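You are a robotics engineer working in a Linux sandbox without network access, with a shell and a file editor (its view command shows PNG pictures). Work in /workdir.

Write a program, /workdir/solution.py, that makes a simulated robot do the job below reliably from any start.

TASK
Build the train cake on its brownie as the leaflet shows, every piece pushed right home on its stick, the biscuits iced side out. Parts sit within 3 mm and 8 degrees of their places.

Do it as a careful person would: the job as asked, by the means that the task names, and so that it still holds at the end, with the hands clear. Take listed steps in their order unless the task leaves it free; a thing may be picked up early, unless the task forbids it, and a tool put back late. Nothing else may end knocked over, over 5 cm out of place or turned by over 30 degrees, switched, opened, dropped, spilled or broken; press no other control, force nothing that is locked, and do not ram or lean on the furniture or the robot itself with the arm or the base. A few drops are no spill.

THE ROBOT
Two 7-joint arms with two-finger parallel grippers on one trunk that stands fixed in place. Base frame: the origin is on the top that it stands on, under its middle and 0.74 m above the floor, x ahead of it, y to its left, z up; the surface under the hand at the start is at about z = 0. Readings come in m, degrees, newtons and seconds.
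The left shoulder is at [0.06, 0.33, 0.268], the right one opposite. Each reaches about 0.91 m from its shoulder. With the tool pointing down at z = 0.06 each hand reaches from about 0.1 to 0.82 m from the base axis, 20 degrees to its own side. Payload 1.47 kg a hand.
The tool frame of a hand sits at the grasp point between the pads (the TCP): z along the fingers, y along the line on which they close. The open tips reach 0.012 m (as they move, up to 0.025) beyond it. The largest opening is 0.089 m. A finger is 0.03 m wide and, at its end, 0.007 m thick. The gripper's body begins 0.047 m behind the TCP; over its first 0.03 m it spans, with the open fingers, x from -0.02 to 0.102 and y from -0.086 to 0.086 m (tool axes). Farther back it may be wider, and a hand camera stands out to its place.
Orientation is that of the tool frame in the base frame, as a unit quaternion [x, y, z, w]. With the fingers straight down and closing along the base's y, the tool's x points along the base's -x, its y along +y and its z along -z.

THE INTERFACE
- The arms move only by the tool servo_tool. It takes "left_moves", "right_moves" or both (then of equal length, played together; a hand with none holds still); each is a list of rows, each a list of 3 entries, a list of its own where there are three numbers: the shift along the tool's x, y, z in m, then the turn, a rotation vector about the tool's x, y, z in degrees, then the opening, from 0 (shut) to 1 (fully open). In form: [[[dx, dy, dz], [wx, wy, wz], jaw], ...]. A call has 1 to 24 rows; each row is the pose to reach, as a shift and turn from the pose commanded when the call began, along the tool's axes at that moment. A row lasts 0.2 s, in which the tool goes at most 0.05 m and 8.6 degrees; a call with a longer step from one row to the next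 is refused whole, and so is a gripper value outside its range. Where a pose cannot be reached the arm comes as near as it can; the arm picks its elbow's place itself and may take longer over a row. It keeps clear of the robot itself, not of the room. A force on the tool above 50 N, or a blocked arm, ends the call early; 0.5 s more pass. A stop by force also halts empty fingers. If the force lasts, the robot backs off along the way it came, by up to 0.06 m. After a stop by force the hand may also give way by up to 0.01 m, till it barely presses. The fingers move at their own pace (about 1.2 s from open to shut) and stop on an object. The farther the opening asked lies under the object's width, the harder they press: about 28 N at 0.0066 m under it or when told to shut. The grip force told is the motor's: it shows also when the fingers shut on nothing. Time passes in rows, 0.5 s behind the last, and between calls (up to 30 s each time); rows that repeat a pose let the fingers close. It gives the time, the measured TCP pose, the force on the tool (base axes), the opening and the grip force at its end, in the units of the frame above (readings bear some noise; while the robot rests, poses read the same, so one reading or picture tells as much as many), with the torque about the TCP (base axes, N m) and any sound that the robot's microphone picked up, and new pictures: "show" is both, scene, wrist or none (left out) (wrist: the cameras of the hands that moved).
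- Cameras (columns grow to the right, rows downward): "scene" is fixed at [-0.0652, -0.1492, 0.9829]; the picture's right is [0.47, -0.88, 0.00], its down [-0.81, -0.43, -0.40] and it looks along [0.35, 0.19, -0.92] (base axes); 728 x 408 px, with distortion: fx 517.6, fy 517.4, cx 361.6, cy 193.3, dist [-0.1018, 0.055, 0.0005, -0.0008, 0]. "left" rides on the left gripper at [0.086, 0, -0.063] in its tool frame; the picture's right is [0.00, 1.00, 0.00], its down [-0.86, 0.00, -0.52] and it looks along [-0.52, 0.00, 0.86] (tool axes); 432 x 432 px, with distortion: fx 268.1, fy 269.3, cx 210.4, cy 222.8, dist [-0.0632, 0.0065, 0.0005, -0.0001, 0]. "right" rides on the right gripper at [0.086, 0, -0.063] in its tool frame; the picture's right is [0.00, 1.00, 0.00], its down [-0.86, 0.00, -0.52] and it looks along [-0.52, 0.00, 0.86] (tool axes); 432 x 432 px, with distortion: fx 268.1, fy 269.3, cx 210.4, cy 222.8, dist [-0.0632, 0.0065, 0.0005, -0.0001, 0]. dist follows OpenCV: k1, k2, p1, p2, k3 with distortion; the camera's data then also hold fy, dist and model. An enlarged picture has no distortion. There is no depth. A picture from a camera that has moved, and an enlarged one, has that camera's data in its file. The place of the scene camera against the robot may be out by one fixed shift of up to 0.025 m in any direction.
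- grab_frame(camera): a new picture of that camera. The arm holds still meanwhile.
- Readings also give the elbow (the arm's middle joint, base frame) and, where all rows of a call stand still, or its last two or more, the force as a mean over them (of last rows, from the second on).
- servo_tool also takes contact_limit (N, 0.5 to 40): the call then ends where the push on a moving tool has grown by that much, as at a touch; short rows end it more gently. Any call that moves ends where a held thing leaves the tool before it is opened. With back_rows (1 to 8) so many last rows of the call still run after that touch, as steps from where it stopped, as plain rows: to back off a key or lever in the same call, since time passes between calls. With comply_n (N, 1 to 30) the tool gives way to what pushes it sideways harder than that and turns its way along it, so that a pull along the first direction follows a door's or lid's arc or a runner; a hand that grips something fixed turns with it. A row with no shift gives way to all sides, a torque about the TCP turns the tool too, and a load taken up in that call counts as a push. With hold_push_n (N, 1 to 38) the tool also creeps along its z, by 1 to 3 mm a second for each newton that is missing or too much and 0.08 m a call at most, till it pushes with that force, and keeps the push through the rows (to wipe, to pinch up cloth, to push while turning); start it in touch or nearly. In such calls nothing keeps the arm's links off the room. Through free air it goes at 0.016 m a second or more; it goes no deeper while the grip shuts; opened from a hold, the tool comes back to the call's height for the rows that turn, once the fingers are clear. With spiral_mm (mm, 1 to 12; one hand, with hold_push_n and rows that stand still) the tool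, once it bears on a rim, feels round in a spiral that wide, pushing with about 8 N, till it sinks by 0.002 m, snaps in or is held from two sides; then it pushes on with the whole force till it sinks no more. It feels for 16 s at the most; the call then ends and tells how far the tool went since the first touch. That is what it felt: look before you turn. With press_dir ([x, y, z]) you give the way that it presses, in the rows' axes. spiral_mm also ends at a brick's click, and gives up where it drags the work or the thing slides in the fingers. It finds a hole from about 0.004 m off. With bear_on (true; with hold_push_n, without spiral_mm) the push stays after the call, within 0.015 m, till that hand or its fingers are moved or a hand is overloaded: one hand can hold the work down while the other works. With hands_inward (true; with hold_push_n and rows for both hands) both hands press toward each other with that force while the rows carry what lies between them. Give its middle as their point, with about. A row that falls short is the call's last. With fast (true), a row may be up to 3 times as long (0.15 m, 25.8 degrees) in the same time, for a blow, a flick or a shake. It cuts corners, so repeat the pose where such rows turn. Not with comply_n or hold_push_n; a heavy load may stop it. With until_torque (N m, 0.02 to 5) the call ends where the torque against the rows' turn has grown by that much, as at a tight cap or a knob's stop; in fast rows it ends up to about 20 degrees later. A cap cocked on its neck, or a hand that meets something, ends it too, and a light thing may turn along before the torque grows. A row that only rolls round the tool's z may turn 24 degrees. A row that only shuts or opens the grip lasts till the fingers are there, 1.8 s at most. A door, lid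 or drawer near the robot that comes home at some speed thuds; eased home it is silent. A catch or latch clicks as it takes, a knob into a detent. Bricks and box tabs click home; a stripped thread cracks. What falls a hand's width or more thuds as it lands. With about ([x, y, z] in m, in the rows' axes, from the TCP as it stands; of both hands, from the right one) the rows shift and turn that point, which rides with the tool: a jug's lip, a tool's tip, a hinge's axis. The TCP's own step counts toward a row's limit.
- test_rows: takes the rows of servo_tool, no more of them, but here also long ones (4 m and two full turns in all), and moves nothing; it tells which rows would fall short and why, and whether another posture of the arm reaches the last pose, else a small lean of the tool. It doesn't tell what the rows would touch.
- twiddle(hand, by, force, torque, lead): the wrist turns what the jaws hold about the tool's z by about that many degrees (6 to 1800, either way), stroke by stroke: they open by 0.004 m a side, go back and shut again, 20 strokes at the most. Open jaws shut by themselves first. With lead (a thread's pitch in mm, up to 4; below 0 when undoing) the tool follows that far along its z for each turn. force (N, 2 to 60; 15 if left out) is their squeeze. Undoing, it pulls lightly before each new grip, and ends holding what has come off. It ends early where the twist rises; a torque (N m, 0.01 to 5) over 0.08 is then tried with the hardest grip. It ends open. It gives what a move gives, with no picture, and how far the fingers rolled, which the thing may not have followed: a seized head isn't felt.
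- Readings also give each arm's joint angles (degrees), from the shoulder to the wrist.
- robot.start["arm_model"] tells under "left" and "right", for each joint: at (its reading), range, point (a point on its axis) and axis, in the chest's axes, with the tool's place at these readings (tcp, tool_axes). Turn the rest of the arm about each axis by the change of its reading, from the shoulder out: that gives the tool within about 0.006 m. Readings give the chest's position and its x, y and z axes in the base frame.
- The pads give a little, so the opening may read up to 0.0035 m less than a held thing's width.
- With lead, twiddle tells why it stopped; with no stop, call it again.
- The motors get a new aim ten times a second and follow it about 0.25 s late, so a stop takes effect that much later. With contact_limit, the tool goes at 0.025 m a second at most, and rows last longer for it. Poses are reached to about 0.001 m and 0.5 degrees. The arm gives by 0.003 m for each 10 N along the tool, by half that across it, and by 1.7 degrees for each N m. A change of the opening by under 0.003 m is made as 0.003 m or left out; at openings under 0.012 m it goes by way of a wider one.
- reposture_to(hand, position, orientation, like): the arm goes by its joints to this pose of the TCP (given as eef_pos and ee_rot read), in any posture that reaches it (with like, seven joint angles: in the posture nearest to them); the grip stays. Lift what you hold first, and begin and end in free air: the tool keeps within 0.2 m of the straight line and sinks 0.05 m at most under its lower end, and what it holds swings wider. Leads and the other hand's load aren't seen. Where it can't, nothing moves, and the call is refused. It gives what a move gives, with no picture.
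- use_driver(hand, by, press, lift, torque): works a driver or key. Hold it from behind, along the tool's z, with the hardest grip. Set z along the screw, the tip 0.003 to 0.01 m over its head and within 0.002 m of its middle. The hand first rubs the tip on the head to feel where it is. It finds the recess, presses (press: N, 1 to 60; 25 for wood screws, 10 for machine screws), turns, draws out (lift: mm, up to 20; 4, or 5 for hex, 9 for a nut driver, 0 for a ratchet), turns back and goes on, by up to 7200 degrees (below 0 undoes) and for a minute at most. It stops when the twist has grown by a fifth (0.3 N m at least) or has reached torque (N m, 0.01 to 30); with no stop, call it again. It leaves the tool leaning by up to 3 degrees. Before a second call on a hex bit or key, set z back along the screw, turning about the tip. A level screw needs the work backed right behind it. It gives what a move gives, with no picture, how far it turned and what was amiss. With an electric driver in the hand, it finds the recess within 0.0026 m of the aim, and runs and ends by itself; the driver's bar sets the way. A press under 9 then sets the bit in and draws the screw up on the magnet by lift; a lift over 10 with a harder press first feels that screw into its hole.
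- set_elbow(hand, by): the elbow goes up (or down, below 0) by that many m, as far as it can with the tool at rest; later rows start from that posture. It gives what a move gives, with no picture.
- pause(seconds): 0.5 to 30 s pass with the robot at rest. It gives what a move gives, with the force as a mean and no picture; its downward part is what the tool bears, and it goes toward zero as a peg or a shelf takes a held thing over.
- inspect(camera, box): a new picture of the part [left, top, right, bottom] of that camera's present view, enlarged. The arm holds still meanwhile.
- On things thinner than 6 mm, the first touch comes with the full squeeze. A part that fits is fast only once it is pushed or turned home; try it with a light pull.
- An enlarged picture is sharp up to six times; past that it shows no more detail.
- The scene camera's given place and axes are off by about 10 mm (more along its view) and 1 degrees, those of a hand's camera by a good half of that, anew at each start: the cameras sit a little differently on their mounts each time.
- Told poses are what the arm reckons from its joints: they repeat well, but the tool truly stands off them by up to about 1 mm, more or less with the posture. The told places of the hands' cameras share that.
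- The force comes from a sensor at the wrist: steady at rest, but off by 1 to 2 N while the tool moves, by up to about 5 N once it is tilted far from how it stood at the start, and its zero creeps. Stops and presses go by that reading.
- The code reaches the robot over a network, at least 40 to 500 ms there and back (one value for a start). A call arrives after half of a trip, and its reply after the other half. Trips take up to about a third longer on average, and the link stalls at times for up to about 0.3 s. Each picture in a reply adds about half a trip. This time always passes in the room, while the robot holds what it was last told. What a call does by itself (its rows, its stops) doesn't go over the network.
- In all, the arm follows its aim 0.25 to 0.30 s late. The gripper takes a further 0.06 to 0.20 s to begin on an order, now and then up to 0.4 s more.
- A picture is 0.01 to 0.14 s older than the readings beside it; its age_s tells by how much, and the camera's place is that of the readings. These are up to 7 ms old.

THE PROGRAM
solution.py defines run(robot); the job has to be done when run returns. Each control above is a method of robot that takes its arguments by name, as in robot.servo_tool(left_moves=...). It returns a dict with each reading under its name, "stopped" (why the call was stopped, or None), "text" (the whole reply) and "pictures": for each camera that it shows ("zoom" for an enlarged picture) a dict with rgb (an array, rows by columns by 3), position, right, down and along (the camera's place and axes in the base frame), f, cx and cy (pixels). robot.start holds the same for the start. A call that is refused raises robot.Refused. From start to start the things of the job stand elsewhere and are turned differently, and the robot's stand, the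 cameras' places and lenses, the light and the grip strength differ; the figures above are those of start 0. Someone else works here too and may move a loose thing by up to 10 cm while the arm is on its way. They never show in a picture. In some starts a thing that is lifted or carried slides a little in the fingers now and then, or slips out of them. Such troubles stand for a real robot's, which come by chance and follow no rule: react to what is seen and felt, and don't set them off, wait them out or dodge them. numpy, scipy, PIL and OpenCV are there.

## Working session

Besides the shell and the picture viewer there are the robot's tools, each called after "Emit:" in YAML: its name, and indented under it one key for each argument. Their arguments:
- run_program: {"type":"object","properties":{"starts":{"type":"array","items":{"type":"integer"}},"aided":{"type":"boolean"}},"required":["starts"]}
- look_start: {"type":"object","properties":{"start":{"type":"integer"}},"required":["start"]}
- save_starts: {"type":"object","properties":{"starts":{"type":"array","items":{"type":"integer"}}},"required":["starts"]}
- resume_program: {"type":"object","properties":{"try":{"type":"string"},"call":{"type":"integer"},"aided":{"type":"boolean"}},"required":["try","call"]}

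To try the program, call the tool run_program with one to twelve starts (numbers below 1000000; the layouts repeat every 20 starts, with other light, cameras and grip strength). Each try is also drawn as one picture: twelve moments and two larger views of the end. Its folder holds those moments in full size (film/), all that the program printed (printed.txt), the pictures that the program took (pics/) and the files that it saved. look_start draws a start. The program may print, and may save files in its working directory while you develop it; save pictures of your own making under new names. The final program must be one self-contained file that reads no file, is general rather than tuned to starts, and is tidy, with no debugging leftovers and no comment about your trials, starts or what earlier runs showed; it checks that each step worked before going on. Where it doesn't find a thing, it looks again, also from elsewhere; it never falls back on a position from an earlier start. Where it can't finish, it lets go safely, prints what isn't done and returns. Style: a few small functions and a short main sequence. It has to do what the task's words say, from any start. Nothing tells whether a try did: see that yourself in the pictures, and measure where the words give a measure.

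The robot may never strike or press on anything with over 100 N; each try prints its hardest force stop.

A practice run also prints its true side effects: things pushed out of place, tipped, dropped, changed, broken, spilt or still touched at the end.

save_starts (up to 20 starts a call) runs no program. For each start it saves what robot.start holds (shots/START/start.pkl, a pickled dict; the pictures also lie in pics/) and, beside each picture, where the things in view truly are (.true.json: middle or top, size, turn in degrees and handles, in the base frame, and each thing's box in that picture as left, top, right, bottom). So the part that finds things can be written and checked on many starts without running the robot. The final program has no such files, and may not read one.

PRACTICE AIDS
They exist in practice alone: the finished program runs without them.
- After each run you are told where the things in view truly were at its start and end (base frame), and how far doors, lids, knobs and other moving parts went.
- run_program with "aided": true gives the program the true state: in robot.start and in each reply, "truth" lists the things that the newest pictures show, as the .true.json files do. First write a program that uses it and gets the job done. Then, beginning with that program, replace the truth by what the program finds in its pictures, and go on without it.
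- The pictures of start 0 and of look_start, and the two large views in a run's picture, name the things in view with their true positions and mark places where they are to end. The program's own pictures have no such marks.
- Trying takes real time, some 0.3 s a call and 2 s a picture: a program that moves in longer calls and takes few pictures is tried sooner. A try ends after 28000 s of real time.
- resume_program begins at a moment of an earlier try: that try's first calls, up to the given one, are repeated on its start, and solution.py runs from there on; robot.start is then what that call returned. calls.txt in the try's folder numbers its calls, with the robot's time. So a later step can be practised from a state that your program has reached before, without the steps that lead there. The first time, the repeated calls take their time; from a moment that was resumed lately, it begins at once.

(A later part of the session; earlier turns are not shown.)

```bash
cd /workdir && cat src/g_job.py
```

```text
# ---------------------------------------------------------------- taking and leaving a piece

def grip(arm, piece, width):
    """Closes the fingers on a piece, which they bring to their middle. A grip that is too light is made anew."""
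    for more in (0, 0.9):
        if more:
            arm.set_jaw(width + 11 * MM)
        arm.set_jaw(width - (piece.kind.squeeze + more) * MM)
        if arm.steady_grip() >= piece.kind.least:
            break
    if not arm.gripping():
        arm.set_jaw(width + 11 * MM)
        raise Trouble(f'the fingers found no {piece.kind.name}')
    arm.load, arm.held, arm.width = piece, inv(arm.T) @ piece.T, width
    arm.held[1, 3] -= apply(arm.held, piece.kind.heart)[1]


def release(arm):
    """Opens the fingers and draws them back from the piece."""
    arm.load = None
    arm.set_jaw(arm.width + 6 * MM)
    arm.move(arm.aim @ shift(0, 0, -45), step=0.01)


def come_down(scene, arm, T, thing):
    """Brings the hand to a pose near a thing, unless the thing is seen from above to have been moved."""
    *way, _ = scene.way(arm, T)
    if apart(arm.aim, T)[0] > 0.06:
        scene.make_room(arm)
        arm.move(*way)
        scene.confirm(thing, arm.look(thing))
        arm.move(T, step=0.02)
    else:
        scene.travel(arm, T)


def close_in(arm, T):
    """Slides the open fingers round a piece. If their tips meet the ground just before, they stay a little higher."""
    try:
        arm.move(T @ shift(0, 0, -30), T, step=0.005, contact_limit=5)
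    except Trouble:
        note('  touched', (arm.T - T)[:3, 3] * 1e3, arm.get('contact_force'))
        if apart(arm.T, T)[0] > 3 * MM:
            raise
        arm.move(lifted(arm.T, MM))


def take(scene, arm, piece, grasp):
    """Brings the hand over a piece, makes sure that it is still there, and grips it."""
    arm.set_jaw(grasp.width + 11 * MM)
    come_down(scene, arm, piece.T @ grasp.T @ shift(0, 0, -45), piece)
    view = arm.look(piece)
    piece.T, arm.aim = scene.confirm(piece, view), arm.T
    dump(view, [piece], scene.others(piece))
    try:
        close_in(arm, piece.T @ grasp.T)
        grip(arm, piece, grasp.width)
    except Trouble:
        arm.refused.append(piece.T @ grasp.T)
        arm.move(arm.aim @ shift(0, 0, -45), step=0.01)
        raise


def sight_load(scene, arm):
    """Sees how the piece sits in the fingers. A hard one slides along them or downward; a soft one also swivels."""
    piece, closing = arm.load, arm.held[1, :3]
    thinner = piece.kind.soft * max(0, 1 - arm.get('opening') / arm.width)
    squash = pose(0, np.eye(3) - thinner * np.outer(closing, closing))
    views, pads, finds = [arm.look(piece)], arm.T @ shift(0, 0, 18), []
    slides = [(0, 0, 0, 1.5), (0, 0, 0, 4), (0, 0, 0, 8), (0, 4, 0, 3), (0, 9, 0, 5), (0, -6, 0, 5)]
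    if piece.kind.soft:
        slides += [(7, 0, 0, 5), (-7, 0, 0, 5), (0, 0, 12, 4), (0, 0, -12, 4), (0, 0, 28, 6), (0, 0, -28, 6)]
    doubt = (3 if piece.kind.soft else 0.15 + 2 * abs(arm.T[2, 0]), 0.5, 3, 2, 8, 2)
    for x, z, angle, reach in slides:
        guess = piece.at(pads @ shift(x, 0, z) @ turn(EY, angle) @ inv(pads) @ arm.T @ arm.held @ squash)
        finds.append(fit(guess, views, scene.others(), doubt, np.geomspace(reach, 0.5, 6), pads[:3, :3]))
        if finds[-1][1] > 0.88:
            break
    found, quality = max(finds, key=lambda find: find[1] + 0.04 * (find is finds[0]))
    T = found.T @ inv(squash)
    if piece.kind is BOILER:
        T, contrast = roll_by_holes(T, views[0])
        note('  holes', contrast)
        quality *= contrast > 0.2
    note('  in hand', quality, len(finds), Thing(piece.shape, inv(arm.T) @ T), piece.at(arm.held), arm.get('grasp_force'))
    dump(views[0], [found])
    if quality < 0.25 or not arm.gripping():
        raise Trouble(f'the {piece.kind.name} is not to be seen in the fingers')
    piece.T, arm.held = T, inv(arm.T) @ T
    if piece.kind.pegged and (quality < 0.6 or steepness(inv(arm.held)) > 0.87):
        raise Trouble(f'the stick of the {piece.kind.name} is not to be seen')


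def pick_up(scene, piece, plan):
    """Takes and lifts a piece, then sees how it sits in the fingers, and which way round."""
    arm, piece.T = plan.arm, plan.places[0]
    take(scene, arm, piece, plan.grasp)
    arm.move(lifted(arm.aim, 0.035), step=0.005)
    sight_load(scene, arm)
    if piece.kind.front is not None:
        scene.accept(piece, piece, [arm.look(piece)])
        arm.held = inv(arm.T) @ piece.T


def feel_along(arm, home, axis, start, end, limit):
    """Slides the load along the axis from start to end, in mm before the tool pose home, till it meets limit (N).

    It gives way to what pushes it sideways. Returns how far out it stopped.
    """
    arm.rest()
    idle, give, out = arm.get('contact_force'), np.zeros(3), start
    while out > end:
        out = max(end, out - (1.5 if out < 3.5 else min(out - 3, 3 if start - out < 11 else 20)))
        for _ in range(3):
            arm.move(pose(axis * out * MM + give) @ home)
            force = arm.get('contact_force') - idle
            push = force @ axis
            sideways = force - push * axis
            give += sideways * 0.25 * MM * (np.linalg.norm(sideways) > 1)
            note('    out', out, 'push', push, 'side', sideways, 'g', arm.get('grasp_force'), (arm.T - arm.aim)[:3, 3] * 1e3)
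            if push < limit or np.linalg.norm(sideways) < max(1.5, 0.5 * push):
                break
        if push > limit:
            break
    note('  felt to', out)
    return out


def lay_down(scene, arm):
    """Lays the load down where there is room, if possible in the way from which it is best taken."""
    piece = arm.load
    if plan := choose_laying(scene, piece):
        home = plan.places[0] @ inv(arm.held)
    else:
        spot = roomy_spots(scene, piece)[0]
        home = hand_pose(0, np.degrees(rotvec(arm.bearing(spot)[:3, :3])[2]))
        home = pose(spot + [0, 0, 0.006 - apply(home, arm.bulk()[0])[:, 2].min()]) @ home
    scene.travel(arm, lifted(home, 0.04))
    arm.move(lifted(home, 0.006), step=0.005, contact_limit=5)
    feel_along(arm, lifted(home, -0.006), EZ, 12, -6, 1.2)
    release(arm)


def free_hands(scene):
    """After trouble: lays down what a hand still holds, and notes where a lost piece will have fallen."""
    for arm in scene.arms:
        with contextlib.suppress(Trouble):
            if arm.load and arm.gripping():
                lay_down(scene, arm)
        with contextlib.suppress(Trouble):
            if arm.load and not arm.gripping():
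                arm.load.T, arm.load.evidence = pose(arm.load.centre * [1, 1, 0]) @ arm.load.kind.rests[0], 0
                release(arm)
            scene.rise(arm)


# ---------------------------------------------------------------- the job

HOME = 1.5  # how far (mm) a piece may seem to stand off its seat


class Step:
    """A piece's seat on the brownie or the boiler (mm). It slides on against its own z, over a travel (mm).

    Let go of up to so many mm short of the seat, it still stays on.
    """

    def __init__(self, name, kind, on, position, attitude, travel, short):
        self.name, self.kind, self.on, self.seat = name, kind, on, shift(position) @ attitude
        self.travel, self.shorts = travel, (0, 0.68 * short, short)

    def base(self, scene):
        return next(thing for thing in scene.train if thing.kind is self.on)


STEPS = [Step('front right wheel', SMALL, CHASSIS, (47, -42.7, 36.4), turn(EX, 90), 16.3, 8),
         Step('rear right wheel', LARGE, CHASSIS, (-57, -42.7, 42.4), turn(EX, 90), 16.3, 8),
         Step('front left wheel', SMALL, CHASSIS, (47, 42.7, 36.4), turn(EX, -90), 16.3, 8),
         Step('rear left wheel', LARGE, CHASSIS, (-57, 42.7, 42.4), turn(EX, -90), 16.3, 8),
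         Step('right buffer', RING, CHASSIS, (91.1, -21, 38.1), turn(EY, 90), 19.4, 9.5),
         Step('left buffer', RING, CHASSIS, (91.1, 21, 38.1), turn(EY, 90), 19.4, 9.5),
         Step('boiler', BOILER, CHASSIS, (25, 0, 80.2), LEVEL, 22.4, 10),
         Step('boiler door', BISCUIT, BOILER, (56.8, 0, 2), turn(EY, 90), 16, 8),
         Step('cab', CAB, CHASSIS, (-60, 0, 56), LEVEL, 81.4, 10),
         Step('roof', ROOF, CHASSIS, (-60, 0, 124.3), LEVEL, 13.5, 6),
         Step('dome', GUMDROP, BOILER, (-27, 0, 25.8), LEVEL, 20, 12),
         Step('funnel', FUNNEL, BOILER, (27, 0, 26), LEVEL, 20, 12)]

BOILER_SEAT = next(step.seat for step in STEPS if step.kind is BOILER)


def sight_base(scene, base, views):
    """Corrects the place of the brownie or the boiler from views of it; tells whether it is still there."""
    guess = base if base.kind is CHASSIS else base.at(scene.train[0].T @ BOILER_SEAT)
    others, finds = scene.others(base), []
    for doubt, reaches in ((2, (5, 3, 2, 1.2, 0.7)), (8, (13, 10, 7, 4, 2, 1.2, 0.7))):
        finds.append(fit(guess, views, others, (doubt, doubt, 0.7, 0.2, 0.2, 0.7 * doubt), reaches, base.T[:3, :3]))
        if finds[0][1] > 0.75:
            break
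    found, quality = max(finds, key=lambda find: find[1] + 0.05 * (find is finds[0]))
    note('  base', quality, found, guess, [find[1] * 100 for find in finds])
    dump(views[0], [found], scene.others(base))
    if quality > 0.35:
        scene.put(base, found.T)
    return quality > 0.35


def line_up(scene, arm, step):
    """Brings the load before the tip of its stick. Gives its seat, and how far short (mm) the hand must stop."""
    base = step.base(scene)
    for _ in range(5):
        for short in step.shorts:
            stop = seating(scene, arm.load, step, short)
            if plan := choose(scene, stop):
                break
        else:
            break
        place = inv(base.T) @ plan.places[0]
        planned = stop.path(base.T @ place @ inv(arm.held))[0]
        try:
            come_down(scene, arm, lifted(planned, 0.03), scene.train[0])
            sight_load(scene, arm)
            if not sight_base(scene, base, [arm.look(base)]):
                raise Moved(f'the {base.kind.name} has been moved')
        except Moved:
            scene.locate(scene.train[0])
            continue
        before = stop.path(base.T @ place @ inv(arm.held))[0]
        if within(before, planned, 6, 6):
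            arm.aim = arm.T
            arm.move(lifted(before, 0.03), before, step=0.005, contact_limit=5)
            return pose(-stop.axis * short * MM) @ base.T @ place, short
    raise Trouble(f'the {step.name} cannot be lined up')


def slide_on(scene, arm, step, home, axis, short):
    """Slides the load along its stick; tells whether it went on. A piece that can swivel is watched for a miss."""
    start, entered, held = step.travel + 5, step.travel - 6, arm.held
    try:
        if arm.load.kind.pegged:
            out = feel_along(arm, home, axis, start, entered, 2.3)
            sight_load(scene, arm)
            if out > entered or not within(arm.held, held, 4, 14):
                return False
            start = entered
        return feel_along(arm, home, axis, start, short or -3, 2.3) < step.travel - 7
    except Trouble:
        if arm.gripping():
            arm.move(pose(axis * (step.travel + 5) * MM) @ home, step=0.004)
        raise


def leave_on(scene, arm):
    """Lets go of the load, which counts as part of the train till its seat is checked."""
    scene.loose.remove(arm.load)
    scene.train.append(arm.load)
    release(arm)


def push_on(scene, arm, step):
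    """Puts the load on its stick, and lets go of it once it is as far on as the hand can bring it."""
    base, start = step.base(scene), step.travel + 5
    for _ in range(3):
        seat, short = line_up(scene, arm, step)
        seat = inv(base.T) @ seat
        sight_load(scene, arm)
        sight_base(scene, base, [arm.look(base)])
        home, axis, arm.aim = base.T @ seat @ inv(arm.held), (base.T @ step.seat)[:3, 2], arm.T
        if not within(pose(axis * start * MM) @ home, arm.T, 10, 10):
            continue
        arm.move(pose(axis * start * MM) @ home)
        if slide_on(scene, arm, step, home, axis, short):
            return leave_on(scene, arm)
        arm.move(pose(axis * start * MM) @ home, step=0.004)
    raise Trouble(f'the {step.name} does not go on')


def push_home(scene, piece, step, gap):
    """Grips a piece that stands off its seat by gap (mm) anew, sets it straight and pushes it home."""
    plan = choose(scene, seating(scene, piece, step))
    if plan is None:
        raise Trouble(f'the {step.name} cannot be reached')
    arm, seat, axis = plan.arm, plan.places[0], (step.base(scene).T @ step.seat)[:3, 2]
    piece.T = min(piece.kind.alike(piece.T), key=lambda T: apart(T, seat)[1])
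    take(scene, arm, piece, plan.grasp._replace(T=inv(piece.T) @ pose(axis * gap * MM) @ seat @ plan.grasp.T))
    try:
        if not piece.kind.soft:
            sight_load(scene, arm)
            arm.move(pose(piece.T[:3, 3], seat[:3, :3]) @ inv(arm.held))
        feel_along(arm, pose(-axis * gap * MM) @ arm.aim, axis, gap, -3, 3.2)
    finally:
        release(arm)


def standing_off(scene, piece, step, views, least):
    """How far (mm) a piece stands off its seat; infinite unless the least share of its edges shows it on its stick."""
    seat, others, finds = step.base(scene).T @ step.seat, scene.others(piece), []
    place = min(piece.kind.alike(seat), key=lambda T: apart(T, piece.T)[1])
    for gap, reach in ((0, 1.5), (0, 4), (4, 4), (8, 4), (12, 4)):
        guess = piece.at(pose(seat[:3, 2] * gap * MM) @ place)
        finds.append(fit(guess, views, others, (0.7, 0.7, 4, 3, 3, 2), np.geomspace(reach, 0.6, 5), seat[:3, :3]))
        if finds[-1][1] > 0.85:
            break
    found, quality = max(finds, key=lambda find: find[1])
    note('  seated', step.name, quality, len(finds), inv(place) @ found.T)
    dump(views[0], [found], others)
    if quality < least:
        return np.inf
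    piece.T = found.T
    return (inv(seat) @ found.T)[2, 3] / MM


def check_seat(scene, piece, step):
    """How far (mm) a piece stands off its seat: seen from where a hand is, and from better places if in doubt."""
    base, arm = step.base(scene), min(scene.arms, key=lambda arm: apart(arm.T, piece.T)[0])
    sight_base(scene, base, [arm.look(base)])
    gap = standing_off(scene, piece, step, [arm.look(piece)], 0.55)
    if gap > HOME:
        wide, close = zip(*[(arm.look(base), arm.look(piece)) for arm in scene.circle(piece.centre, 0.25, 2, piece)])
        if not sight_base(scene, base, wide):
            scene.locate(scene.train[0])
            raise Trouble('the brownie has been moved')
        gap = standing_off(scene, piece, step, close, 0.7 if piece.kind is GUMDROP else 0.45)
    return gap


def move_aside(scene, piece):
    """Lays a piece down at a roomy spot, if a hand can take it; tells whether it could."""
    if plan := choose_laying(scene, piece, taking(scene, piece)):
        pick_up(scene, piece, plan)
        lay_down(scene, plan.arm)
    return plan is not None


def nudge(scene, piece):
    """Pushes a piece into the open with the shut fingers, if they get behind it; tells whether they do."""
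    if plan := choose_push(scene, piece):
        arm, (above, behind, end), push = plan
        note('  nudge', arm.side, behind, push * 1e3)
        arm.set_jaw(0)
        come_down(scene, arm, above, piece)
        with contextlib.suppress(Trouble):
            arm.move(behind, end, step=0.005, contact_limit=4)
            piece.T = pose(push) @ piece.T
        arm.move(pose(-0.1 * push) @ arm.aim, lifted(arm.aim, 0.1), step=0.01)
    return plan is not None


def make_way(scene, piece, seat):
    """Frees a piece that no grasp brings to its seat: shifts it, or what lies next to it or to the seat."""
    crowded = piece.centre[None] if choose(scene, seat) else seat.places[:1, :3, 3]
    near = sorted(set(scene.loose) - {piece}, key=lambda thing: thing.distance(crowded)[0])[:1]
    things = [thing for thing in [piece] + near if thing.distance(crowded)[0] < piece.shape.radius + 0.05]
    for shift_it, thing in itertools.product((move_aside, nudge), things):
        if thing is not piece:
            scene.locate(thing)
        if shift_it(scene, thing):
            return
    raise Trouble(f'the {piece.kind.name} is out of reach')


def bring(scene, piece, step):
    """Puts a piece on its stick or, where no grasp serves for that, makes way for the next try."""
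    scene.locate_with_neighbours(piece)
    start = taking(scene, piece)
    for short in sorted(step.shorts, reverse=piece.kind is CAB):  # a deep hold on the cab ends above the boiler
        if plan := choose(scene, start, seating(scene, piece, step, short)):
            pick_up(scene, piece, plan)
            return push_on(scene, plan.arm, step)
    make_way(scene, piece, seating(scene, piece, step))


def mount(scene, piece, step):
    """Works on a step till its piece is seen to be home."""
    for _ in range(12):
        try:
            if piece in scene.loose:
                bring(scene, piece, step)
            if piece in scene.train:
                gap = check_seat(scene, piece, step)
                if gap <= HOME:
                    return
                if gap < np.inf:
                    push_home(scene, piece, step, gap)
                else:
                    scene.train.remove(piece)
                    scene.loose.append(piece)
        except Trouble as trouble:
            note('TROUBLE', trouble)
            arm, seat = scene.holder(piece), step.base(scene).T @ step.seat
            with contextlib.suppress(Trouble):
                if arm and piece in scene.loose and np.hypot(*(piece.T - seat)[:2, 3]) < 0.025 and not arm.gripping():
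                    piece.T = seat
                    leave_on(scene, arm)
            free_hands(scene)
    raise Trouble(f'the {step.name} could not be put on')


def allot(scene):
    """The piece for each step: of two alike, the nearer one."""
    pieces = {}
    for step in STEPS:
        spare = [piece for piece in scene.loose if piece.kind is step.kind and piece not in pieces.values()]
        pieces[step] = min(spare, key=lambda piece: apart(piece.T, scene.train[0].T @ step.seat)[0])
    return pieces


def unseated(scene, pieces):
    """Looks at the train from both sides; gives the steps whose pieces do not seem to be home."""
    brownie = scene.train[0]
    views = [scene.glance(arm, brownie.centre, azimuth, 25, 0.3) for arm in scene.arms for azimuth in (40, 110)]
    sight_base(scene, brownie, views)
    return [step for step, piece in pieces.items() if standing_off(scene, piece, step, views, 0.35) > 2]


def run(robot):
    scene, todo = Scene(robot), list(STEPS)
    try:
        scene.survey([step.kind for step in STEPS])
        pieces = allot(scene)
        for final in (False, True):
            while todo:
                note('=====', todo[0].name, scene.arms[0].read['time'], scene.arms[1].read['time'])
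                mount(scene, pieces[todo[0]], todo[0])
                todo.pop(0)
            todo = [] if final else unseated(scene, pieces)
    except Trouble as trouble:
        print(f'Stopped: {trouble}. Not done: {", ".join(step.name for step in todo)}.')
    with contextlib.suppress(Trouble):
        free_hands(scene)
        scene.make_room()
```

```bash
cd /workdir && cat src/e_scene.py src/f_plan.py; cat debug.py; cat ed.py
```

```text
# ---------------------------------------------------------------- what stands where

SURE, CLEAR = 0.42, 0.6  # the merits from which a find is believed, and from which no better one is looked for


def clearance(poses, bulk, things, enough=0.03, fatal=0):
    """How near (m, between fatal and enough) the bulk comes to the table and the things at these tool poses."""
    poses, (points, margins) = np.array(poses), bulk
    points = (points @ poses[:, :3, :3].transpose(0, 2, 1) + poses[:, None, :3, 3]).reshape(-1, 3)
    margins = np.tile(margins, len(poses))
    least, squares = min(enough, (points[:, 2] - margins).min()), (points * points).sum(1)
    for thing in things:
        shape, centre = thing.shape, thing.centre
        near = np.flatnonzero(squares - 2 * points @ centre + centre @ centre < (shape.radius + margins + least) ** 2)
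        local = apply(inv(thing.T), points[near])
        inside = (abs(local - shape.centre) - (shape.high - shape.low) / 2).max(1) < margins[near] + least
        if least > fatal and inside.any():
            least = min(least, (shape.distance(local[inside]) - margins[near[inside]]).min())
    return least


class Scene:
    """The two arms and all things on the table. The train is the brownie, followed by the pieces on it."""

    def __init__(self, robot):
        self.arms = [Arm(robot, 'left'), Arm(robot, 'right')]
        self.wall = Thing(wall_shape(), shift(645, 0, 0))
        self.fixed, self.loose, self.train = [Thing(stand_shape(), LEVEL), self.wall], [], []

    def others(self, *but):
        but += tuple(arm.load for arm in self.arms)
        return [thing for thing in self.train + self.loose + self.fixed if thing not in but]

    def holder(self, piece):
        return next((arm for arm in self.arms if arm.load is piece), None)

    def put(self, thing, T):
        """Notes a thing's place; the brownie takes its pieces along."""
        for piece in self.train[1:] if thing.kind is CHASSIS else []:
            piece.T = T @ inv(thing.T) @ piece.T
        thing.T = T

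    def accept(self, thing, found, views):
        """Notes a find. A thing with a front is set the right way round, by the views and by what was known there."""
        T, front = found.T, thing.kind.front
        if front is not None:
            same = (T[:3, :3] @ front) @ (thing.T[:3, :3] @ front) * (apart(T, thing.T)[0] < 15 * MM)
            evidence = min(thing.evidence, 0.35) * same + right_way_round(found, views, self.others(thing))
            note('    evidence', thing.evidence, same, evidence)
            T, thing.evidence = T @ thing.kind.flips[int(evidence < 0)], abs(evidence)
        self.put(thing, T)

    def way(self, arm, T):
        """A way for the hand to a pose, high enough to pass over everything."""
        bulk = arm.bulk()
        for height in (0.19, 0.22, 0.25, 0.28, 0.31, 0.34, 0.37):
            way = arm.route(T, height)
            lowest = min(apply(pose_, bulk[0])[:, 2].min() for pose_ in way[:-1])
            if lowest > 0.168 and clearance(way[1:-2], bulk, self.fixed[1:]) > 0.02:
                break
        return way

    def make_room(self, arm=None):
        """Parks all other arms."""
        for other in self.arms:
            if other is not arm and apart(other.aim, other.parking)[0] > 0.05:
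                other.move(*self.way(other, other.parking))

    def rise(self, arm):
        """Lifts a hand over everything, slanting outward if the robot's own body is in the way."""
        for x, y in ((0, 0), (70, 0), (0, 70 * arm.sign), (70, 70 * arm.sign)):
            T = shift(x, y, max(0, 200 - arm.aim[2, 3] / MM)) @ arm.aim
            clear = x == y == 0 or clearance(between(arm.aim, T, 0.02), arm.bulk(), self.others()) > 0
            if clear and arm.reaches([T]):
                return arm.move(T)

    def reaches(self, arm, *poses):
        self.make_room(arm)
        if arm.reaches(self.way(arm, poses[0]) + list(poses[1:])):
            return True
        arm.refused.append(poses[-1])
        return False

    def travel(self, arm, T):
        self.make_room(arm)
        arm.move(*self.way(arm, T))

    def glance(self, arm, target, azimuth, tilt, distance):
        """A view of the target from as near to that viewpoint as the arm gets."""
        with contextlib.suppress(Trouble):
            self.travel(arm, arm.viewpoint(np.array(target), arm.sign * azimuth, tilt, distance))
        return arm.look()

    def circle(self, target, distance, count, thing=None):
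        """Brings a hand to a few viewpoints round the target, well apart, and yields its arm at each."""
        arms = [arm for arm in self.arms if arm.load] or sorted(self.arms, key=lambda arm: -arm.sign * target[1])
        taken, others = [], self.others(thing) if thing else []
        for arm in arms:
            poses = np.array([arm.viewpoint(target, azimuth, tilt, distance)
                              for azimuth in range(0, 360, 20) for tilt in (18, 0)])
            for strain, T in sorted(zip(arm.strain(poses) + [0, 3] * 18, poses), key=lambda option: option[0]):
                eye = (T @ arm.mount)[:3, 3]
                ray = (target - eye)[None]
                if (len(taken) < count and strain < np.inf and all(unit(ray) @ other < 0.72 for other in taken)
                        and all(other.cast(eye, ray)[0] > 0.93 for other in others)
                        and clearance([T, lifted(T, 0.05)], arm.bulk(), self.others()) > 0.02 and self.reaches(arm, T)):
                    taken.append(unit(ray)[0])
                    self.travel(arm, T)
                    yield arm
            if len(taken) > 1:
                break

    def sweep(self):
        """Views of the whole table."""
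        return [arm.look() for y in (0.42, 0.15, -0.15, -0.42) for x in (0.24, 0.45)
                for arm in self.circle(np.array([x, y, 0.02]), 0.37, 2)]

    def calibrate(self, arm):
        """Finds the brownie, and from several views of it how the camera truly sits on the hand."""
        for y in (0, 0.08, -0.08, 0.18, -0.18, 0):
            views = [self.glance(arm, [0.29, y, 0], 0, 5, 0.4)]
            brownie, merit = search_brownie(views, [])
            if merit < SURE:
                continue
            target = brownie.centre * [1, 1, 0.4]
            views += [self.glance(arm, target, *angles, 0.32) for angles in ((-100, 5), (-45, -35), (10, 20), (75, 5))]
            doubt = 20, 20, 2, 0.5, 0.5, 10
            brownie, _ = fit(brownie, views, [], doubt, (36, 30, 24, 18, 14, 10, 8, 6, 4, 3), calibrate=True)
            brownie = brownie.at(upright(refine(brownie, views, [])[0].T))
            brownie, quality = fit(brownie, views, [], doubt, (3, 2, 1.5, 1, 0.7), calibrate=True)
            note('calibrated', arm.side, quality, brownie, (inv(views[0].told) @ views[0].T)[:3, 3] * 1e3)
            if quality > 0.5:
                arm.eye, self.train = inv(views[0].told) @ views[0].T, [brownie]
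                return views
        raise Trouble('the brownie is not to be seen')

    def survey(self, kinds):
        """Finds the brownie, the leaflet, the boards and all pieces."""
        views = []
        for arm in self.arms:
            views += self.calibrate(arm)
            views += [self.glance(arm, [x, arm.sign * y, 0], azimuth, 14, 0.37) for x, y, azimuth in
                      ((0.27, 0.19, 0), (0.38, 0.29, -90), (0.33, 0.36, -15), (0.38, 0.27, 80))]
        leaflet, merit = search(LEAFLET, views, self.others())
        if merit < 0.33:
            views += [self.glance(self.arms[1], [0.48, y, 0.05], -20, -45, 0.4) for y in (0, -0.2)]
            leaflet, merit = search(LEAFLET, views, self.others())
        if merit > 0.33:
            sheet = Thing(leaflet_shape(3), leaflet.T)
            sheet, _ = fit(sheet, views, self.train, (10, 10, 2, 1, 1, 5), (12, 8, 5, 3, 2, 1))
            self.fixed.append(Thing(leaflet_shape(40), sheet.T))
            self.wall.T = pose([sheet.T[0, 3] + 0.21, 0, 0])
        note('leaflet', merit, leaflet)
        swept = False
        for kind in sorted(kinds, key=PLAINEST_FIRST.index):
            piece, merit = search(kind, views, self.others())
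            if merit < SURE and not swept:
                views, swept = views + self.sweep(), True
                piece, merit = search(kind, views, self.others())
            note('found', kind.name, merit, piece)
            if piece is None:
                raise Trouble(f'no {kind.name} is to be seen')
            self.accept(piece, piece, facing(views, piece.centre, 8))
            if kind is LARGE:
                board, quality = find_board(piece, views, self.others() + [piece])
                self.fixed += [board] * int(quality > 0.25)
                note('board', quality, board)
            self.loose.append(piece)

    def recheck(self, thing, views):
        """Corrects a thing's place from the views; tells whether it is there."""
        others = self.others(thing)
        found, merit = refine(thing, views, others)
        if merit < CLEAR and thing.kind is not CHASSIS:
            found, merit = max((found, merit), search(thing.kind, views, others, thing.heart[:2], (0.04, 0.04), CLEAR),
                               key=lambda find: find[1])
        note('  recheck', thing.kind.name, merit, found, thing)
        there = merit > SURE and not found.overlaps([other for other in self.loose if other is not thing])
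        if there:
            self.accept(thing, found, views)
        return there

    def locate(self, thing):
        """Looks at a thing from nearby. If it is gone, looks round its last place, then over the whole table.

        Returns wide views of its surroundings.
        """
        phantoms, brownie = [], thing.kind is CHASSIS
        distance = 0.33 if brownie else 0.25
        for attempt in range(4):
            pairs = [(arm.look(), arm.look(thing)) for arm in self.circle(thing.centre, distance, 3, thing)]
            if self.recheck(thing, [close for _, close in pairs]):
                if thing.kind.front is not None and thing.evidence < 0.2:
                    self.accept(thing, thing, [arm.look(thing) for arm in self.circle(thing.centre, 0.25, 5, thing)])
                return [wide for wide, _ in pairs]
            phantoms += [thing.at(thing.T)] * (attempt > 0)
            others, middle = self.others(thing, *self.train * brownie) + phantoms, thing.centre
            views = self.sweep() if attempt == 1 else [arm.look() for arm in self.circle(middle, 0.38, 3)]
            found, merit = (search_brownie(views, others) if brownie else search(thing.kind, views, others)
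                            if attempt == 1 else search(thing.kind, views, others, middle[:2], (0.18, 0.18)))
            note('  search', thing.kind.name, merit, found)
            if merit > 0.3:
                self.accept(thing, found, views)
        raise Trouble(f'the {thing.kind.name} is not to be seen')

    def confirm(self, thing, view):
        """A thing's place, slightly corrected from one view. Raises Moved if it should show there and doesn't."""
        others = self.others(thing)
        shown = view.shows(thing.points, others)
        if shown.mean() < 0.4 and shown.sum() < 300:
            return thing.T
        found, quality = fit(thing, [view], others, (1.5, 1.5, 1, 1.5, 1.5, 2), (4, 3, 2, 1.2, 0.7))
        note('  confirm', thing.kind.name, quality, found, thing)
        if quality < (0.3 if apart(found.T, thing.T)[0] < 5 * MM else 0.75):
            dump(view, [found], others)
            raise Moved(f'the {thing.kind.name} has been moved')
        return found.T

    def locate_with_neighbours(self, piece):
        """Locates a piece, and any thing that should show near it but has been moved."""
        views = self.locate(piece)
        for thing in self.train[:1] + self.loose:
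            view = max(views, key=lambda view: view.shows(thing.points[::7], self.others(thing)).mean())
            try:
                if np.linalg.norm(thing.centre - piece.centre) < thing.shape.radius + 0.2:
                    self.confirm(thing, view)
            except Moved:
                self.locate(thing)


# ---------------------------------------------------------------- choosing how to hold a piece

Plan = collections.namedtuple('Plan', 'arm grasp places')


class Stop:
    """Where a piece is taken or left: poses that are equally good, and the straight way out along an axis.

    The fingers open there by gap (mm), and may reach under the piece by so many mm. A piece that is in the hand
    already has its grasp, and is allowed some slack.
    """

    def __init__(self, scene, piece, places, gap, under, axis=EZ, travel=0):
        holder = scene.holder(piece)
        self.arms, self.slack = ([holder], 2 * MM) if holder else (scene.arms, 0)
        self.grasps = [Grasp(inv(holder.held), holder.width, 0)] if holder else piece.kind.grasps
        self.piece, self.places, self.obstacles = piece, np.array(places), scene.others(piece)
        self.gap, self.axis, self.travel = gap * MM, axis, travel * MM
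        self.poses = self.places @ np.array([grasp.T for grasp in self.grasps])[:, None]
        self.crowds = np.full(self.poses.shape[:2], -1.0)
        floors = (self.places[:, 2, :3] @ piece.at(LEVEL).points.T).min(1) - under * MM + self.places[:, 2, 3]
        tips = np.array([[[x, y * width, finger_reach(width)] for x in (-15, 15) for y in (-0.5, 0.5)]
                         for width in (grasp.width / MM for grasp in self.grasps)]) * MM
        lowest = np.einsum('gpi,gti->gpt', self.poses[..., 2, :3], tips).min(2) + self.poses[..., 2, 3]
        self.crowds[lowest < floors - self.slack] = np.inf

    def path(self, T):
        """The tool's poses: clear of the stick with the piece, clear of the piece without it, and at the place."""
        return pose(self.axis * (self.travel + 5 * MM)) @ T, T @ shift(0, 0, -45), T

    def crowding(self, g, p):
        """A cost for how near the hand comes to other things on its ways in and out; infinite if it touches."""
        out, back, T = self.path(self.poses[g, p])
        width = self.grasps[g].width
        empty, shut = hand_points(width + self.gap), hand_points(width - 2 * MM * self.piece.kind.soft)
        sliding = [T @ shift(0, 0, -mm) for mm in (9, 18, 30)]
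        if not self.slack and clearance([T] + sliding, empty, [self.piece.at(self.places[p])], enough=MM) <= 0:
            return np.inf
        least = np.inf
        for bulk, poses in ((empty, [T]), (shut, [T]), (empty, sliding + [lifted(back, h) for h in (0, 0.04, 0.1)]),
                            (shut, [lifted(out, h) for h in (0, 0.012, 0.03, 0.06, 0.11)])):
            least = min(least, clearance(poses, bulk, self.obstacles, enough=8 * MM, fatal=-self.slack))
            if least < -self.slack:
                return np.inf
        return 3 * np.exp(-least / (1.5 * MM)) + 8 * self.blind(T, self.places[p])

    def blind(self, T, place):
        """Whether other things hide from the camera the hole that a piece's own stick goes into."""
        eye, hole = apply(T, CAMERA), apply(place, self.travel * EZ + np.array([[15, 0, -16], [-15, 0, -16]]) * MM)
        return self.piece.kind.pegged and self.travel > 0 and any(
            thing.cast(eye, hole - eye)[0].min() < 1 for thing in self.obstacles)


def choose(scene, *stops):
    """The easiest arm and grasp that serve at all stops, with the piece's place at each; None if there is none."""
    arms, grasps_ = stops[0].arms, stops[0].grasps
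    base, reached, strains = np.array([grasp.cost for grasp in grasps_]), set(), None
    for _ in range(7000):
        strains = strains or [np.array([arm.strain(stop.poses) for arm in arms]) for stop in stops]
        costs = [strain + np.maximum(stop.crowds, 0) for strain, stop in zip(strains, stops)]
        totals = base + sum(cost.min(2) for cost in costs)
        a, g = np.unravel_index(totals.argmin(), totals.shape)
        if totals[a, g] == np.inf:
            break
        picks = [(stop, cost[a, g].argmin()) for stop, cost in zip(stops, costs)]
        unseen = [(stop, p) for stop, p in picks if stop.crowds[g, p] < 0]
        untried = [(stop, p) for stop, p in picks if (a, g, stop, p) not in reached]
        if unseen:
            stop, p = unseen[-1]
            stop.crowds[g, p] = stop.crowding(g, p)
        elif untried:
            stop, p = untried[-1]
            out, back, T = stop.path(stop.poses[g, p])
            if scene.reaches(arms[a], lifted(out, 0.03), out, back, T):
                reached.add((a, g, stop, p))
            else:
                note('  refused', arms[a].side, T)
                strains = None
        else:
            note('plan', arms[a].side, totals[a, g], 'grasp', base[g], 'strain', [s[a, g, p] for s, (_, p) in zip(strains, picks)],
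                 'crowd', [stop.crowds[g, p] for stop, p in picks], 'checks', _, *[stop.poses[g, p] for stop, p in picks])
            return Plan(arms[a], grasps_[g], [stop.places[p] for stop, p in picks])
    note('no plan', len(stops), _)
    return None


def taking(scene, piece):
    """The piece where it lies. A flat one that seems to be sunk a little into the ground is set on top."""
    points = piece.points
    sunk = -clearance([LEVEL], (points, np.zeros(len(points))), scene.others(piece), 0, -3 * MM)
    raised = sunk if sunk < 3 * MM and abs(piece.T[2, 2]) > 0.95 and not piece.kind.soft else 0
    return Stop(scene, piece, piece.kind.alike(lifted(piece.T, raised)), 11, 0)


def seating(scene, piece, step, short=0):
    """The piece on its stick, so many mm short of its seat."""
    seat = step.base(scene).T @ step.seat @ shift(0, 0, short)
    stop = Stop(scene, piece, piece.kind.alike(seat), 6, 30, seat[:3, 2], step.travel - short)
    stop.crowds[[grasp.cost >= TURNING for grasp in stop.grasps]] = np.inf
    return stop


def roomy_spots(scene, piece):
    """Three new level spots for a piece, on the boards or the bare table, with much room round them."""
    def room(free):
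        return cv2.distanceTransform(np.pad(free, 1).astype(np.uint8), cv2.DIST_L2, 5)[1:-1, 1:-1] * step

    step, eye, spots = 5 * MM, np.array([0.35, 0, 50]), [piece.centre]
    floor = np.stack(np.meshgrid(np.arange(0.2, 0.56, step), np.arange(-0.52, 0.52, step), [0]), -1)[:, :, 0]
    depths = [thing.cast(eye, floor.reshape(-1, 3) - eye)[0] for thing in scene.others(piece)]
    heights = np.maximum(1 - np.min(depths, axis=0), 0).reshape(floor.shape[:2]) * eye[2]
    floor[..., 2] = (heights > 4 * MM) * 8 * MM
    level = np.maximum(room(heights < 4 * MM), room(abs(heights - 8 * MM) < 3 * MM)) > piece.shape.radius
    clear = np.minimum(room(heights < 11 * MM), 0.08)
    lane = np.where(floor[..., 1] > 0, np.roll(clear, -20, 0), np.roll(clear, 20, 0))  # for a hand that leans outward
    merit = level * (clear + piece.kind.pegged * np.minimum(lane, clear))
    merit -= 0.06 * np.linalg.norm(floor - piece.centre, axis=2)
    for _ in range(3):
        merit[np.linalg.norm(floor - spots[-1], axis=2) < 0.05] = -1
        spots.append(floor.reshape(-1, 3)[merit.argmax()])
    return spots[1:]


def laying(scene, piece, rest, yaws):
    """The piece just above a roomy spot, to rest there in that way, at one of the yaws (90 is outward)."""
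    rest = pose([0, 0, 6 * MM - piece.at(rest).points[:, 2].min()] - piece.at(rest).centre * [1, 1, 0]) @ rest
    places = [T for spot in roomy_spots(scene, piece) for yaw in yaws
              for T in piece.kind.alike(pose(spot) @ turn(EZ, np.sign(spot[1] + 1e-9) * yaw) @ rest, 180)]
    return Stop(scene, piece, places, 6, 6)


def choose_laying(scene, piece, *before):
    """A plan that ends with the piece laid down: in its usual way and with its top outward, if it can be."""
    ways = itertools.product(piece.kind.rests, ([90], [60, 120], [-90, -60, -120]))
    return next(filter(None, (choose(scene, *before, laying(scene, piece, *way)) for way in ways)), None)


def pushes(scene, piece):
    """Level shifts that a piece is free to make, those toward a roomy spot first."""
    points, spots = piece.points[::3] + 3 * MM * EZ, roomy_spots(scene, piece) - piece.centre
    shifts = [turn(EZ, angle)[:3, 0] * 45 * MM for angle in range(0, 360, 15)]
    free = [push for push in shifts
            if clearance(between(LEVEL, pose(push), 0.008), (points, 0 * points[:, 0]), scene.others(piece)) > 0]
    return sorted(free, key=lambda push: np.linalg.norm(spots - push, axis=1).min())


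def choose_push(scene, piece):
    """An arm, its way with the fingers shut, from above down behind a piece and on, and the piece's shift; or None."""
    shut, points = hand_points(0), piece.points
    for push in pushes(scene, piece):
        ahead, options = unit(push), []
        for arm, azimuth, tilt, aside in itertools.product(scene.arms, range(0, 360, 90), (0, 25, -25), (0, 7, -7)):
            T = hand_pose(0, np.degrees(np.arctan2(ahead[1], ahead[0])) + azimuth, tilt)
            hand = apply(T, shut[0])
            tips = hand[hand[:, 2] < hand[:, 2].min() + np.ptp(points[:, 2])]
            T = pose(piece.heart - tips.mean(0) + np.cross(EZ, ahead) * aside * MM) @ T
            tips += T[:3, 3]
            T = pose(ahead * ((points @ ahead).min() - (tips @ ahead).max() - 5 * MM)) @ T
            T = lifted(T, points[:, 2].min() + 4 * MM - tips[:, 2].min())
            options.append((arm.strain(T) + abs(aside), arm, [lifted(T, 0.1), T, pose(push + ahead * 5 * MM) @ T]))
        for strain, arm, way in sorted(options, key=lambda option: option[0]):
            down, along = between(*way[:2], 0.02), between(*way[1:], 0.01)
            if (strain < np.inf and clearance(down, shut, scene.others()) > 0
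                    and clearance(along, shut, scene.others(piece)) > 0 and scene.reaches(arm, *way)):
                return arm, way, push
    return None




# ---------------------------------------------------------------- development only
import time as _time, pickle as _pickle
_D = {}
_N = [0]; _T0 = _time.time(); _LOG = open('log.txt', 'w')


def _fmt(x, previous):
    if isinstance(x, Thing):
        if isinstance(previous, Thing):
            return 'd' + _fmt(pose((previous.T - x.T)[:3, 3], previous.T[:3, :3] @ inv(x.T[:3, :3])), None)
        return '@' + _fmt(x.centre * 1e3, None)
    if isinstance(x, np.ndarray) and x.shape == (4, 4):
        if x[2, 2] < -0.2:
            return '<%s az %.0f lean %.0f to %.0f>' % (_fmt(x[:3, 3] * 1e3, None), np.degrees(np.arctan2(x[1, 0], x[0, 0])), np.degrees(np.arccos(min(1, -x[2, 2]))), np.degrees(np.arctan2(-x[1, 2], -x[0, 2])))
        return '<%s %s>' % (_fmt(x[:3, 3] * 1e3, None), _fmt(np.degrees(rotvec(x[:3, :3])), None))
    if isinstance(x, (np.ndarray, list)) and np.ndim(x): return '[' + ' '.join('%.1f' % v for v in x) + ']'
    if isinstance(x, (float, np.floating, np.ndarray)): return '%.2f' % x
    return str(x)


def note(*items, level=1):
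    print('%4.0f' % (_time.time() - _T0), *[_fmt(x, p) for x, p in zip(items, (None,) + items)], file=_LOG, flush=True)


def dump(view, things, others=()):
    im = np.clip((view.tone / 16) ** 2 - 6, 0, 255).astype(np.uint8).copy()
    for t in things:
        for u, v in view.project(visible_edges(t, view, others)[0]):
            cv2.circle(im, (int(u * 16), int(v * 16)), 12, (0, 255, 255), -1, cv2.LINE_AA, 4)
    _N[0] += 1
    tag = lambda t: (t.kind.name if t.kind else None, t.T)
    _D[_N[0]] = dict(told=view.told, T=view.T, f=view.f, hand=(view.hand[0].T, view.hand[0].shape.boxes[0][0][1] * 2), load=[tag(t) for t in view.hand[1:]], things=[tag(t) for t in things], others=[tag(t) for t in others], eye=inv(view.told) @ view.T, balance=view.balance)
    _pickle.dump(_D, open('dumps.pkl', 'wb'))
    cv2.imwrite('d%03d.jpg' % _N[0], im[..., ::-1]); print('     (d%03d)' % _N[0], file=_LOG)
cv2.setNumThreads(1)
try:
    import threadpoolctl; threadpoolctl.threadpool_limits(1)
except Exception as _e:
    import os as _os; print('threads', _os.environ.get('OMP_NUM_THREADS'), _os.environ.get('OPENBLAS_NUM_THREADS'), file=_LOG)

_init = View.__init__
def _init2(self, picture, eye, balance, hand):
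    _init(self, picture, eye, balance, hand); self.balance = balance
View.__init__ = _init2

_run = run
def run(robot):
    try:
        _run(robot)
    except Exception:
        import traceback; print(traceback.format_exc(), file=_LOG, flush=True); print('CRASH, see log')
def sub(f,*pairs):
    p='/workdir/src/'+f;s=open(p).read()
    for a,b in pairs:
        assert a in s,(f,a)
        s=s.replace(a,b)
    open(p,'w').write(s)
```

```bash
cd /workdir && ls runs | tail -30; grep -n -A25 "===== cab" runs/057_start136/log.txt | cut -c1-220 | head -70; cat t53.py
```

```text
056_start121
056_start122
056_start123
056_start124
056_start125
056_start126
056_start127
056_start128
056_start129
056_start130
056_start131
056_start132
057_start133
057_start134
057_start135
057_start136
057_start137
057_start138
057_start139
057_start140
057_start141
057_start142
057_start143
057_start144
058_start101
058_start106
058_start121
058_start136
059_start101
060_start106
362:1426 ===== cab 680.40 753.70
363-1442       flips 0.70 0.51 0.56
364-1442   recheck cab 0.70 @[350.0 -170.6 42.2] d<[0.1 0.2 -1.3] [1.3 -0.7 1.4]>
365-1442   confirm brownie 0.81 @[270.3 -19.6 69.6] d<[-1.6 -1.2 -0.2] [0.2 -0.2 1.3]>
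366-1442   confirm cab 0.66 @[349.6 -171.5 41.5] d<[-0.6 -1.1 -0.7] [-0.4 0.3 0.1]>
367-1442   confirm roof 0.63 @[337.5 -283.4 18.3] d<[2.0 -1.3 -0.4] [-1.4 1.4 0.6]>
368-1442   confirm gumdrop 0.47 @[262.2 -195.6 29.2] d<[-1.5 -0.7 0.1] [0.1 0.3 0.0]>
369-1443 plan right 0.68 grasp 0.00 strain [0.1 0.2] crowd [0.0 0.3] checks 6 <[349.9 -170.8 75.8] az 80 lean 0 to -115> <[332.0 -14.7 134.6] az 93 lean 0 to -64>
370-1446   confirm cab 0.98 @[349.5 -170.5 42.7] d<[-0.6 -0.2 0.5] [-0.3 0.1 -0.2]>
371-1448   confirm cab 0.91 @[349.3 -170.4 43.0] d<[-0.8 -0.1 0.8] [-0.4 0.1 -0.3]>
372-     (d066)
373-1461   grip 45.50 39.6/11.0 46.1/1.1 46.4/1.1 46.4/1.5 46.1/1.7
374-1472   grip 44.60 44.9/1.6 44.9/2.2 44.9/1.8 44.9/2.2
375-1476   in hand 0.92 1 @[-1.1 -1.4 33.5] d<[-0.4 -1.2 0.7] [-0.3 -0.3 -1.0]> 1.30
376-     (d067)
377-1476 no plan 1 2
378-1477 plan right 1.74 grasp 0 strain [0.2] crowd [1.5] checks 2 <[333.3 -13.9 131.3] az 92 lean 1 to -88>
379-1483   confirm brownie 0.67 @[271.5 -18.4 69.1] d<[-0.4 0.4 -0.6] [0.5 -0.1 1.2]>
380-1486   in hand 0.93 1 @[-1.2 -1.4 33.5] d<[-0.0 -0.1 -0.0] [0.2 0.1 0.2]> 1.40
381-     (d068)
382-1487   base 0.71 @[271.3 -18.3 69.1] d<[-0.5 0.0 -0.6] [0.1 -0.2 1.2]> [71.4 71.5]
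383-     (d069)
384-1491   in hand 0.91 1 @[-0.3 -1.6 33.3] d<[1.0 -0.2 -0.2] [0.1 0.3 -0.1]> 1.70
385-     (d070)
386-1492   base 0.75 @[271.6 -18.8 68.9] d<[0.2 -0.1 -0.2] [0.4 0.0 0.2]> [74.8 73.1]
387-     (d071)
import glob,re,sys
import numpy as np
rows={}
for f in sorted(glob.glob('runs/05[0235-9]_start*/log.txt')+glob.glob('runs/06*_start*/log.txt')):
    step=''
    for l in open(f):
        t=l[5:].strip()
        if t.startswith('====='): step=' '.join(t.split()[1:-2])
        if t.startswith('grip') and step in('cab','boiler','dome','funnel'):
            w=t.split();ask=float(w[1]);r=np.array([[float(x) for x in p.split('/')] for p in w[2:]])
            rows.setdefault((step,ask),[]).append((f[5:-8],r))
for k in sorted(rows):
    R=rows[k];w=np.array([r[-4:,0].mean() for _,r in R]);g=np.array([r[-4:,1].mean() for _,r in R])
    print(k,len(R),'short of ask',np.percentile(w-k[1],[0,10,50,90,100]).round(1),'force',np.percentile(g,[0,10,50,90,100]).round(1))
    for n,r in R:
        if k[0] in('cab','boiler') and (len(r)>4 or r[:,1].max()>4.5): print('     ',n,' '.join('%.1f/%.1f'%tuple(x) for x in r))
```

```bash
cd /workdir && export OMP_NUM_THREADS=1 OPENBLAS_NUM_THREADS=1; python t53.py | cut -c1-200; ls x_*.py; cat x_lift.py
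```

```text
('boiler', 46.3) 7 short of ask [0.4 0.7 1.1 1.3 1.3] force [1.5 1.9 2.8 3.  3.1]
('boiler', 47.2) 70 short of ask [-1.7  0.5  0.9  1.2  1.8] force [1.3 1.9 2.4 3.2 4.2]
      056_start122 49.7/6.8 48.0/2.5 48.0/2.2 48.0/1.7 48.0/2.0
('cab', 44.6) 5 short of ask [-0.1  0.1  0.3  0.7  0.7] force [1.6 1.8 2.  2.3 2.6]
('cab', 45.5) 68 short of ask [-1.6 -0.4  0.7  1.1  1.3] force [1.4 1.9 2.6 3.4 5.4]
      050_start67 44.1/4.0 44.1/4.7 44.1/4.8 44.1/4.3
      050_start76 45.9/1.9 46.5/2.2 46.5/2.1 46.5/2.3 46.5/2.8
      050_start83 46.4/3.7 50.0/8.0 51.2/0.2 46.4/3.2 46.4/2.7 46.4/2.3 46.4/2.7
      052_start96 44.4/5.1 44.4/4.8 44.4/4.9 44.4/5.1
      053_start105 51.6/0.8 45.1/2.4 45.1/2.1 45.1/1.7 45.1/2.0
      055_start102 44.2/5.3 44.2/4.8 44.2/4.9 44.2/4.6
      055_start107 43.9/5.3 43.9/5.5 43.9/5.1 43.9/5.8
      055_start116 46.8/2.0 45.2/0.1 46.0/1.3 46.0/2.1 46.0/1.9 45.6/1.3
      056_start122 45.1/4.2 46.1/2.0 46.1/1.7 46.1/2.1 46.1/1.6
      056_start127 46.4/2.1 48.0/0.1 46.0/1.6 46.0/1.5 46.0/2.0 46.0/1.2
      056_start128 46.4/1.6 48.8/1.9 46.1/1.6 46.1/2.4 46.1/1.6 46.1/0.9
      056_start132 47.5/3.3 45.1/2.4 45.1/2.3 45.1/2.5 45.1/2.3
      057_start133 46.7/3.8 45.9/1.8 45.9/2.0 45.9/2.0 45.9/2.2
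      057_start136 39.6/11.0 46.1/1.1 46.4/1.1 46.4/1.5 46.1/1.7
      057_start140 46.0/5.0 46.3/3.4 46.0/2.6 46.0/2.5
('dome', 19.0) 71 short of ask [2.1 2.3 2.6 3.  3.1] force [4.4 5.  6.5 8.5 9.8]
('funnel', 15.5) 6 short of ask [1.7 1.8 2.1 2.2 2.2] force [3.6 3.7 6.8 7.3 7.5]
('funnel', 29.0) 77 short of ask [1.7 1.8 2.2 2.3 2.4] force [2.8 3.3 4.2 5.5 6.8]
x_drop.py
x_funnel.py
x_g2.py
x_g3.py
x_grip.py
x_lift.py
x_park.py
x_slip.py
x_stuck.py

def run(robot):
    scene = Scene(robot)
    scene.survey([BOILER, CAB, LARGE, LARGE])
    t0 = _time.time()
    def trial(piece, plan, squeeze, steps):
        arm = plan.arm
        piece.kind.squeeze, piece.kind.least = squeeze, 0
        take(scene, arm, piece, plan.grasp)
        home, z0, f0, out = arm.aim, apply(arm.held, piece.kind.heart)[2], arm.get('contact_force')[2], []
        def look():
            sight_load(scene, arm); arm.rest()
            out.append('%.1f(%.1f|%.1f)' % ((apply(arm.held, piece.kind.heart)[2] - z0) * 1e3, arm.get('grasp_force'), f0 - arm.get('contact_force')[2]))
        try:
            look()
            for h, step in steps:
                arm.move(lifted(home, h * MM), step=step * MM); look()
        finally:
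            note('EXP', piece.kind.name, arm.side, squeeze, str(steps[0]), 'w %.1f' % (arm.get('opening') * 1e3), *out)
        slide = apply(arm.held, piece.kind.heart)[2] - z0
        arm.move(lifted(home, slide + 2 * MM), step=0.005)
        feel_along(arm, lifted(home, slide - 3 * MM), EZ, 5, -1, 1.2)
        release(arm)
    carry = [(35, 5), (160, 25), (35, 25)]
    trials = {BOILER: [(6.8, [(4, 4), (8, 4), (12, 4), (20, 4), (35, 5)]), (6.8, carry), (6.8, [(35, 1.5)]), (6.8, [(35, 15)]), (7.7, carry), (6.8, carry)],
              CAB: [(5.6, carry), (4.6, carry), (5.6, carry), (3.6, carry), (2.8, carry)]}
    for kind in (BOILER, CAB):
        piece = next(t for t in scene.loose if t.kind is kind)
        for squeeze, steps in trials[kind]:
            if _time.time() - t0 > 900: return
            try:
                scene.locate(piece)
                if plan := choose(scene, taking(scene, piece)):
                    piece.T = plan.places[0]
                    trial(piece, plan, squeeze, steps)
            except Trouble as trouble:
                note('EXP TROUBLE', trouble); free_hands(scene); break
```

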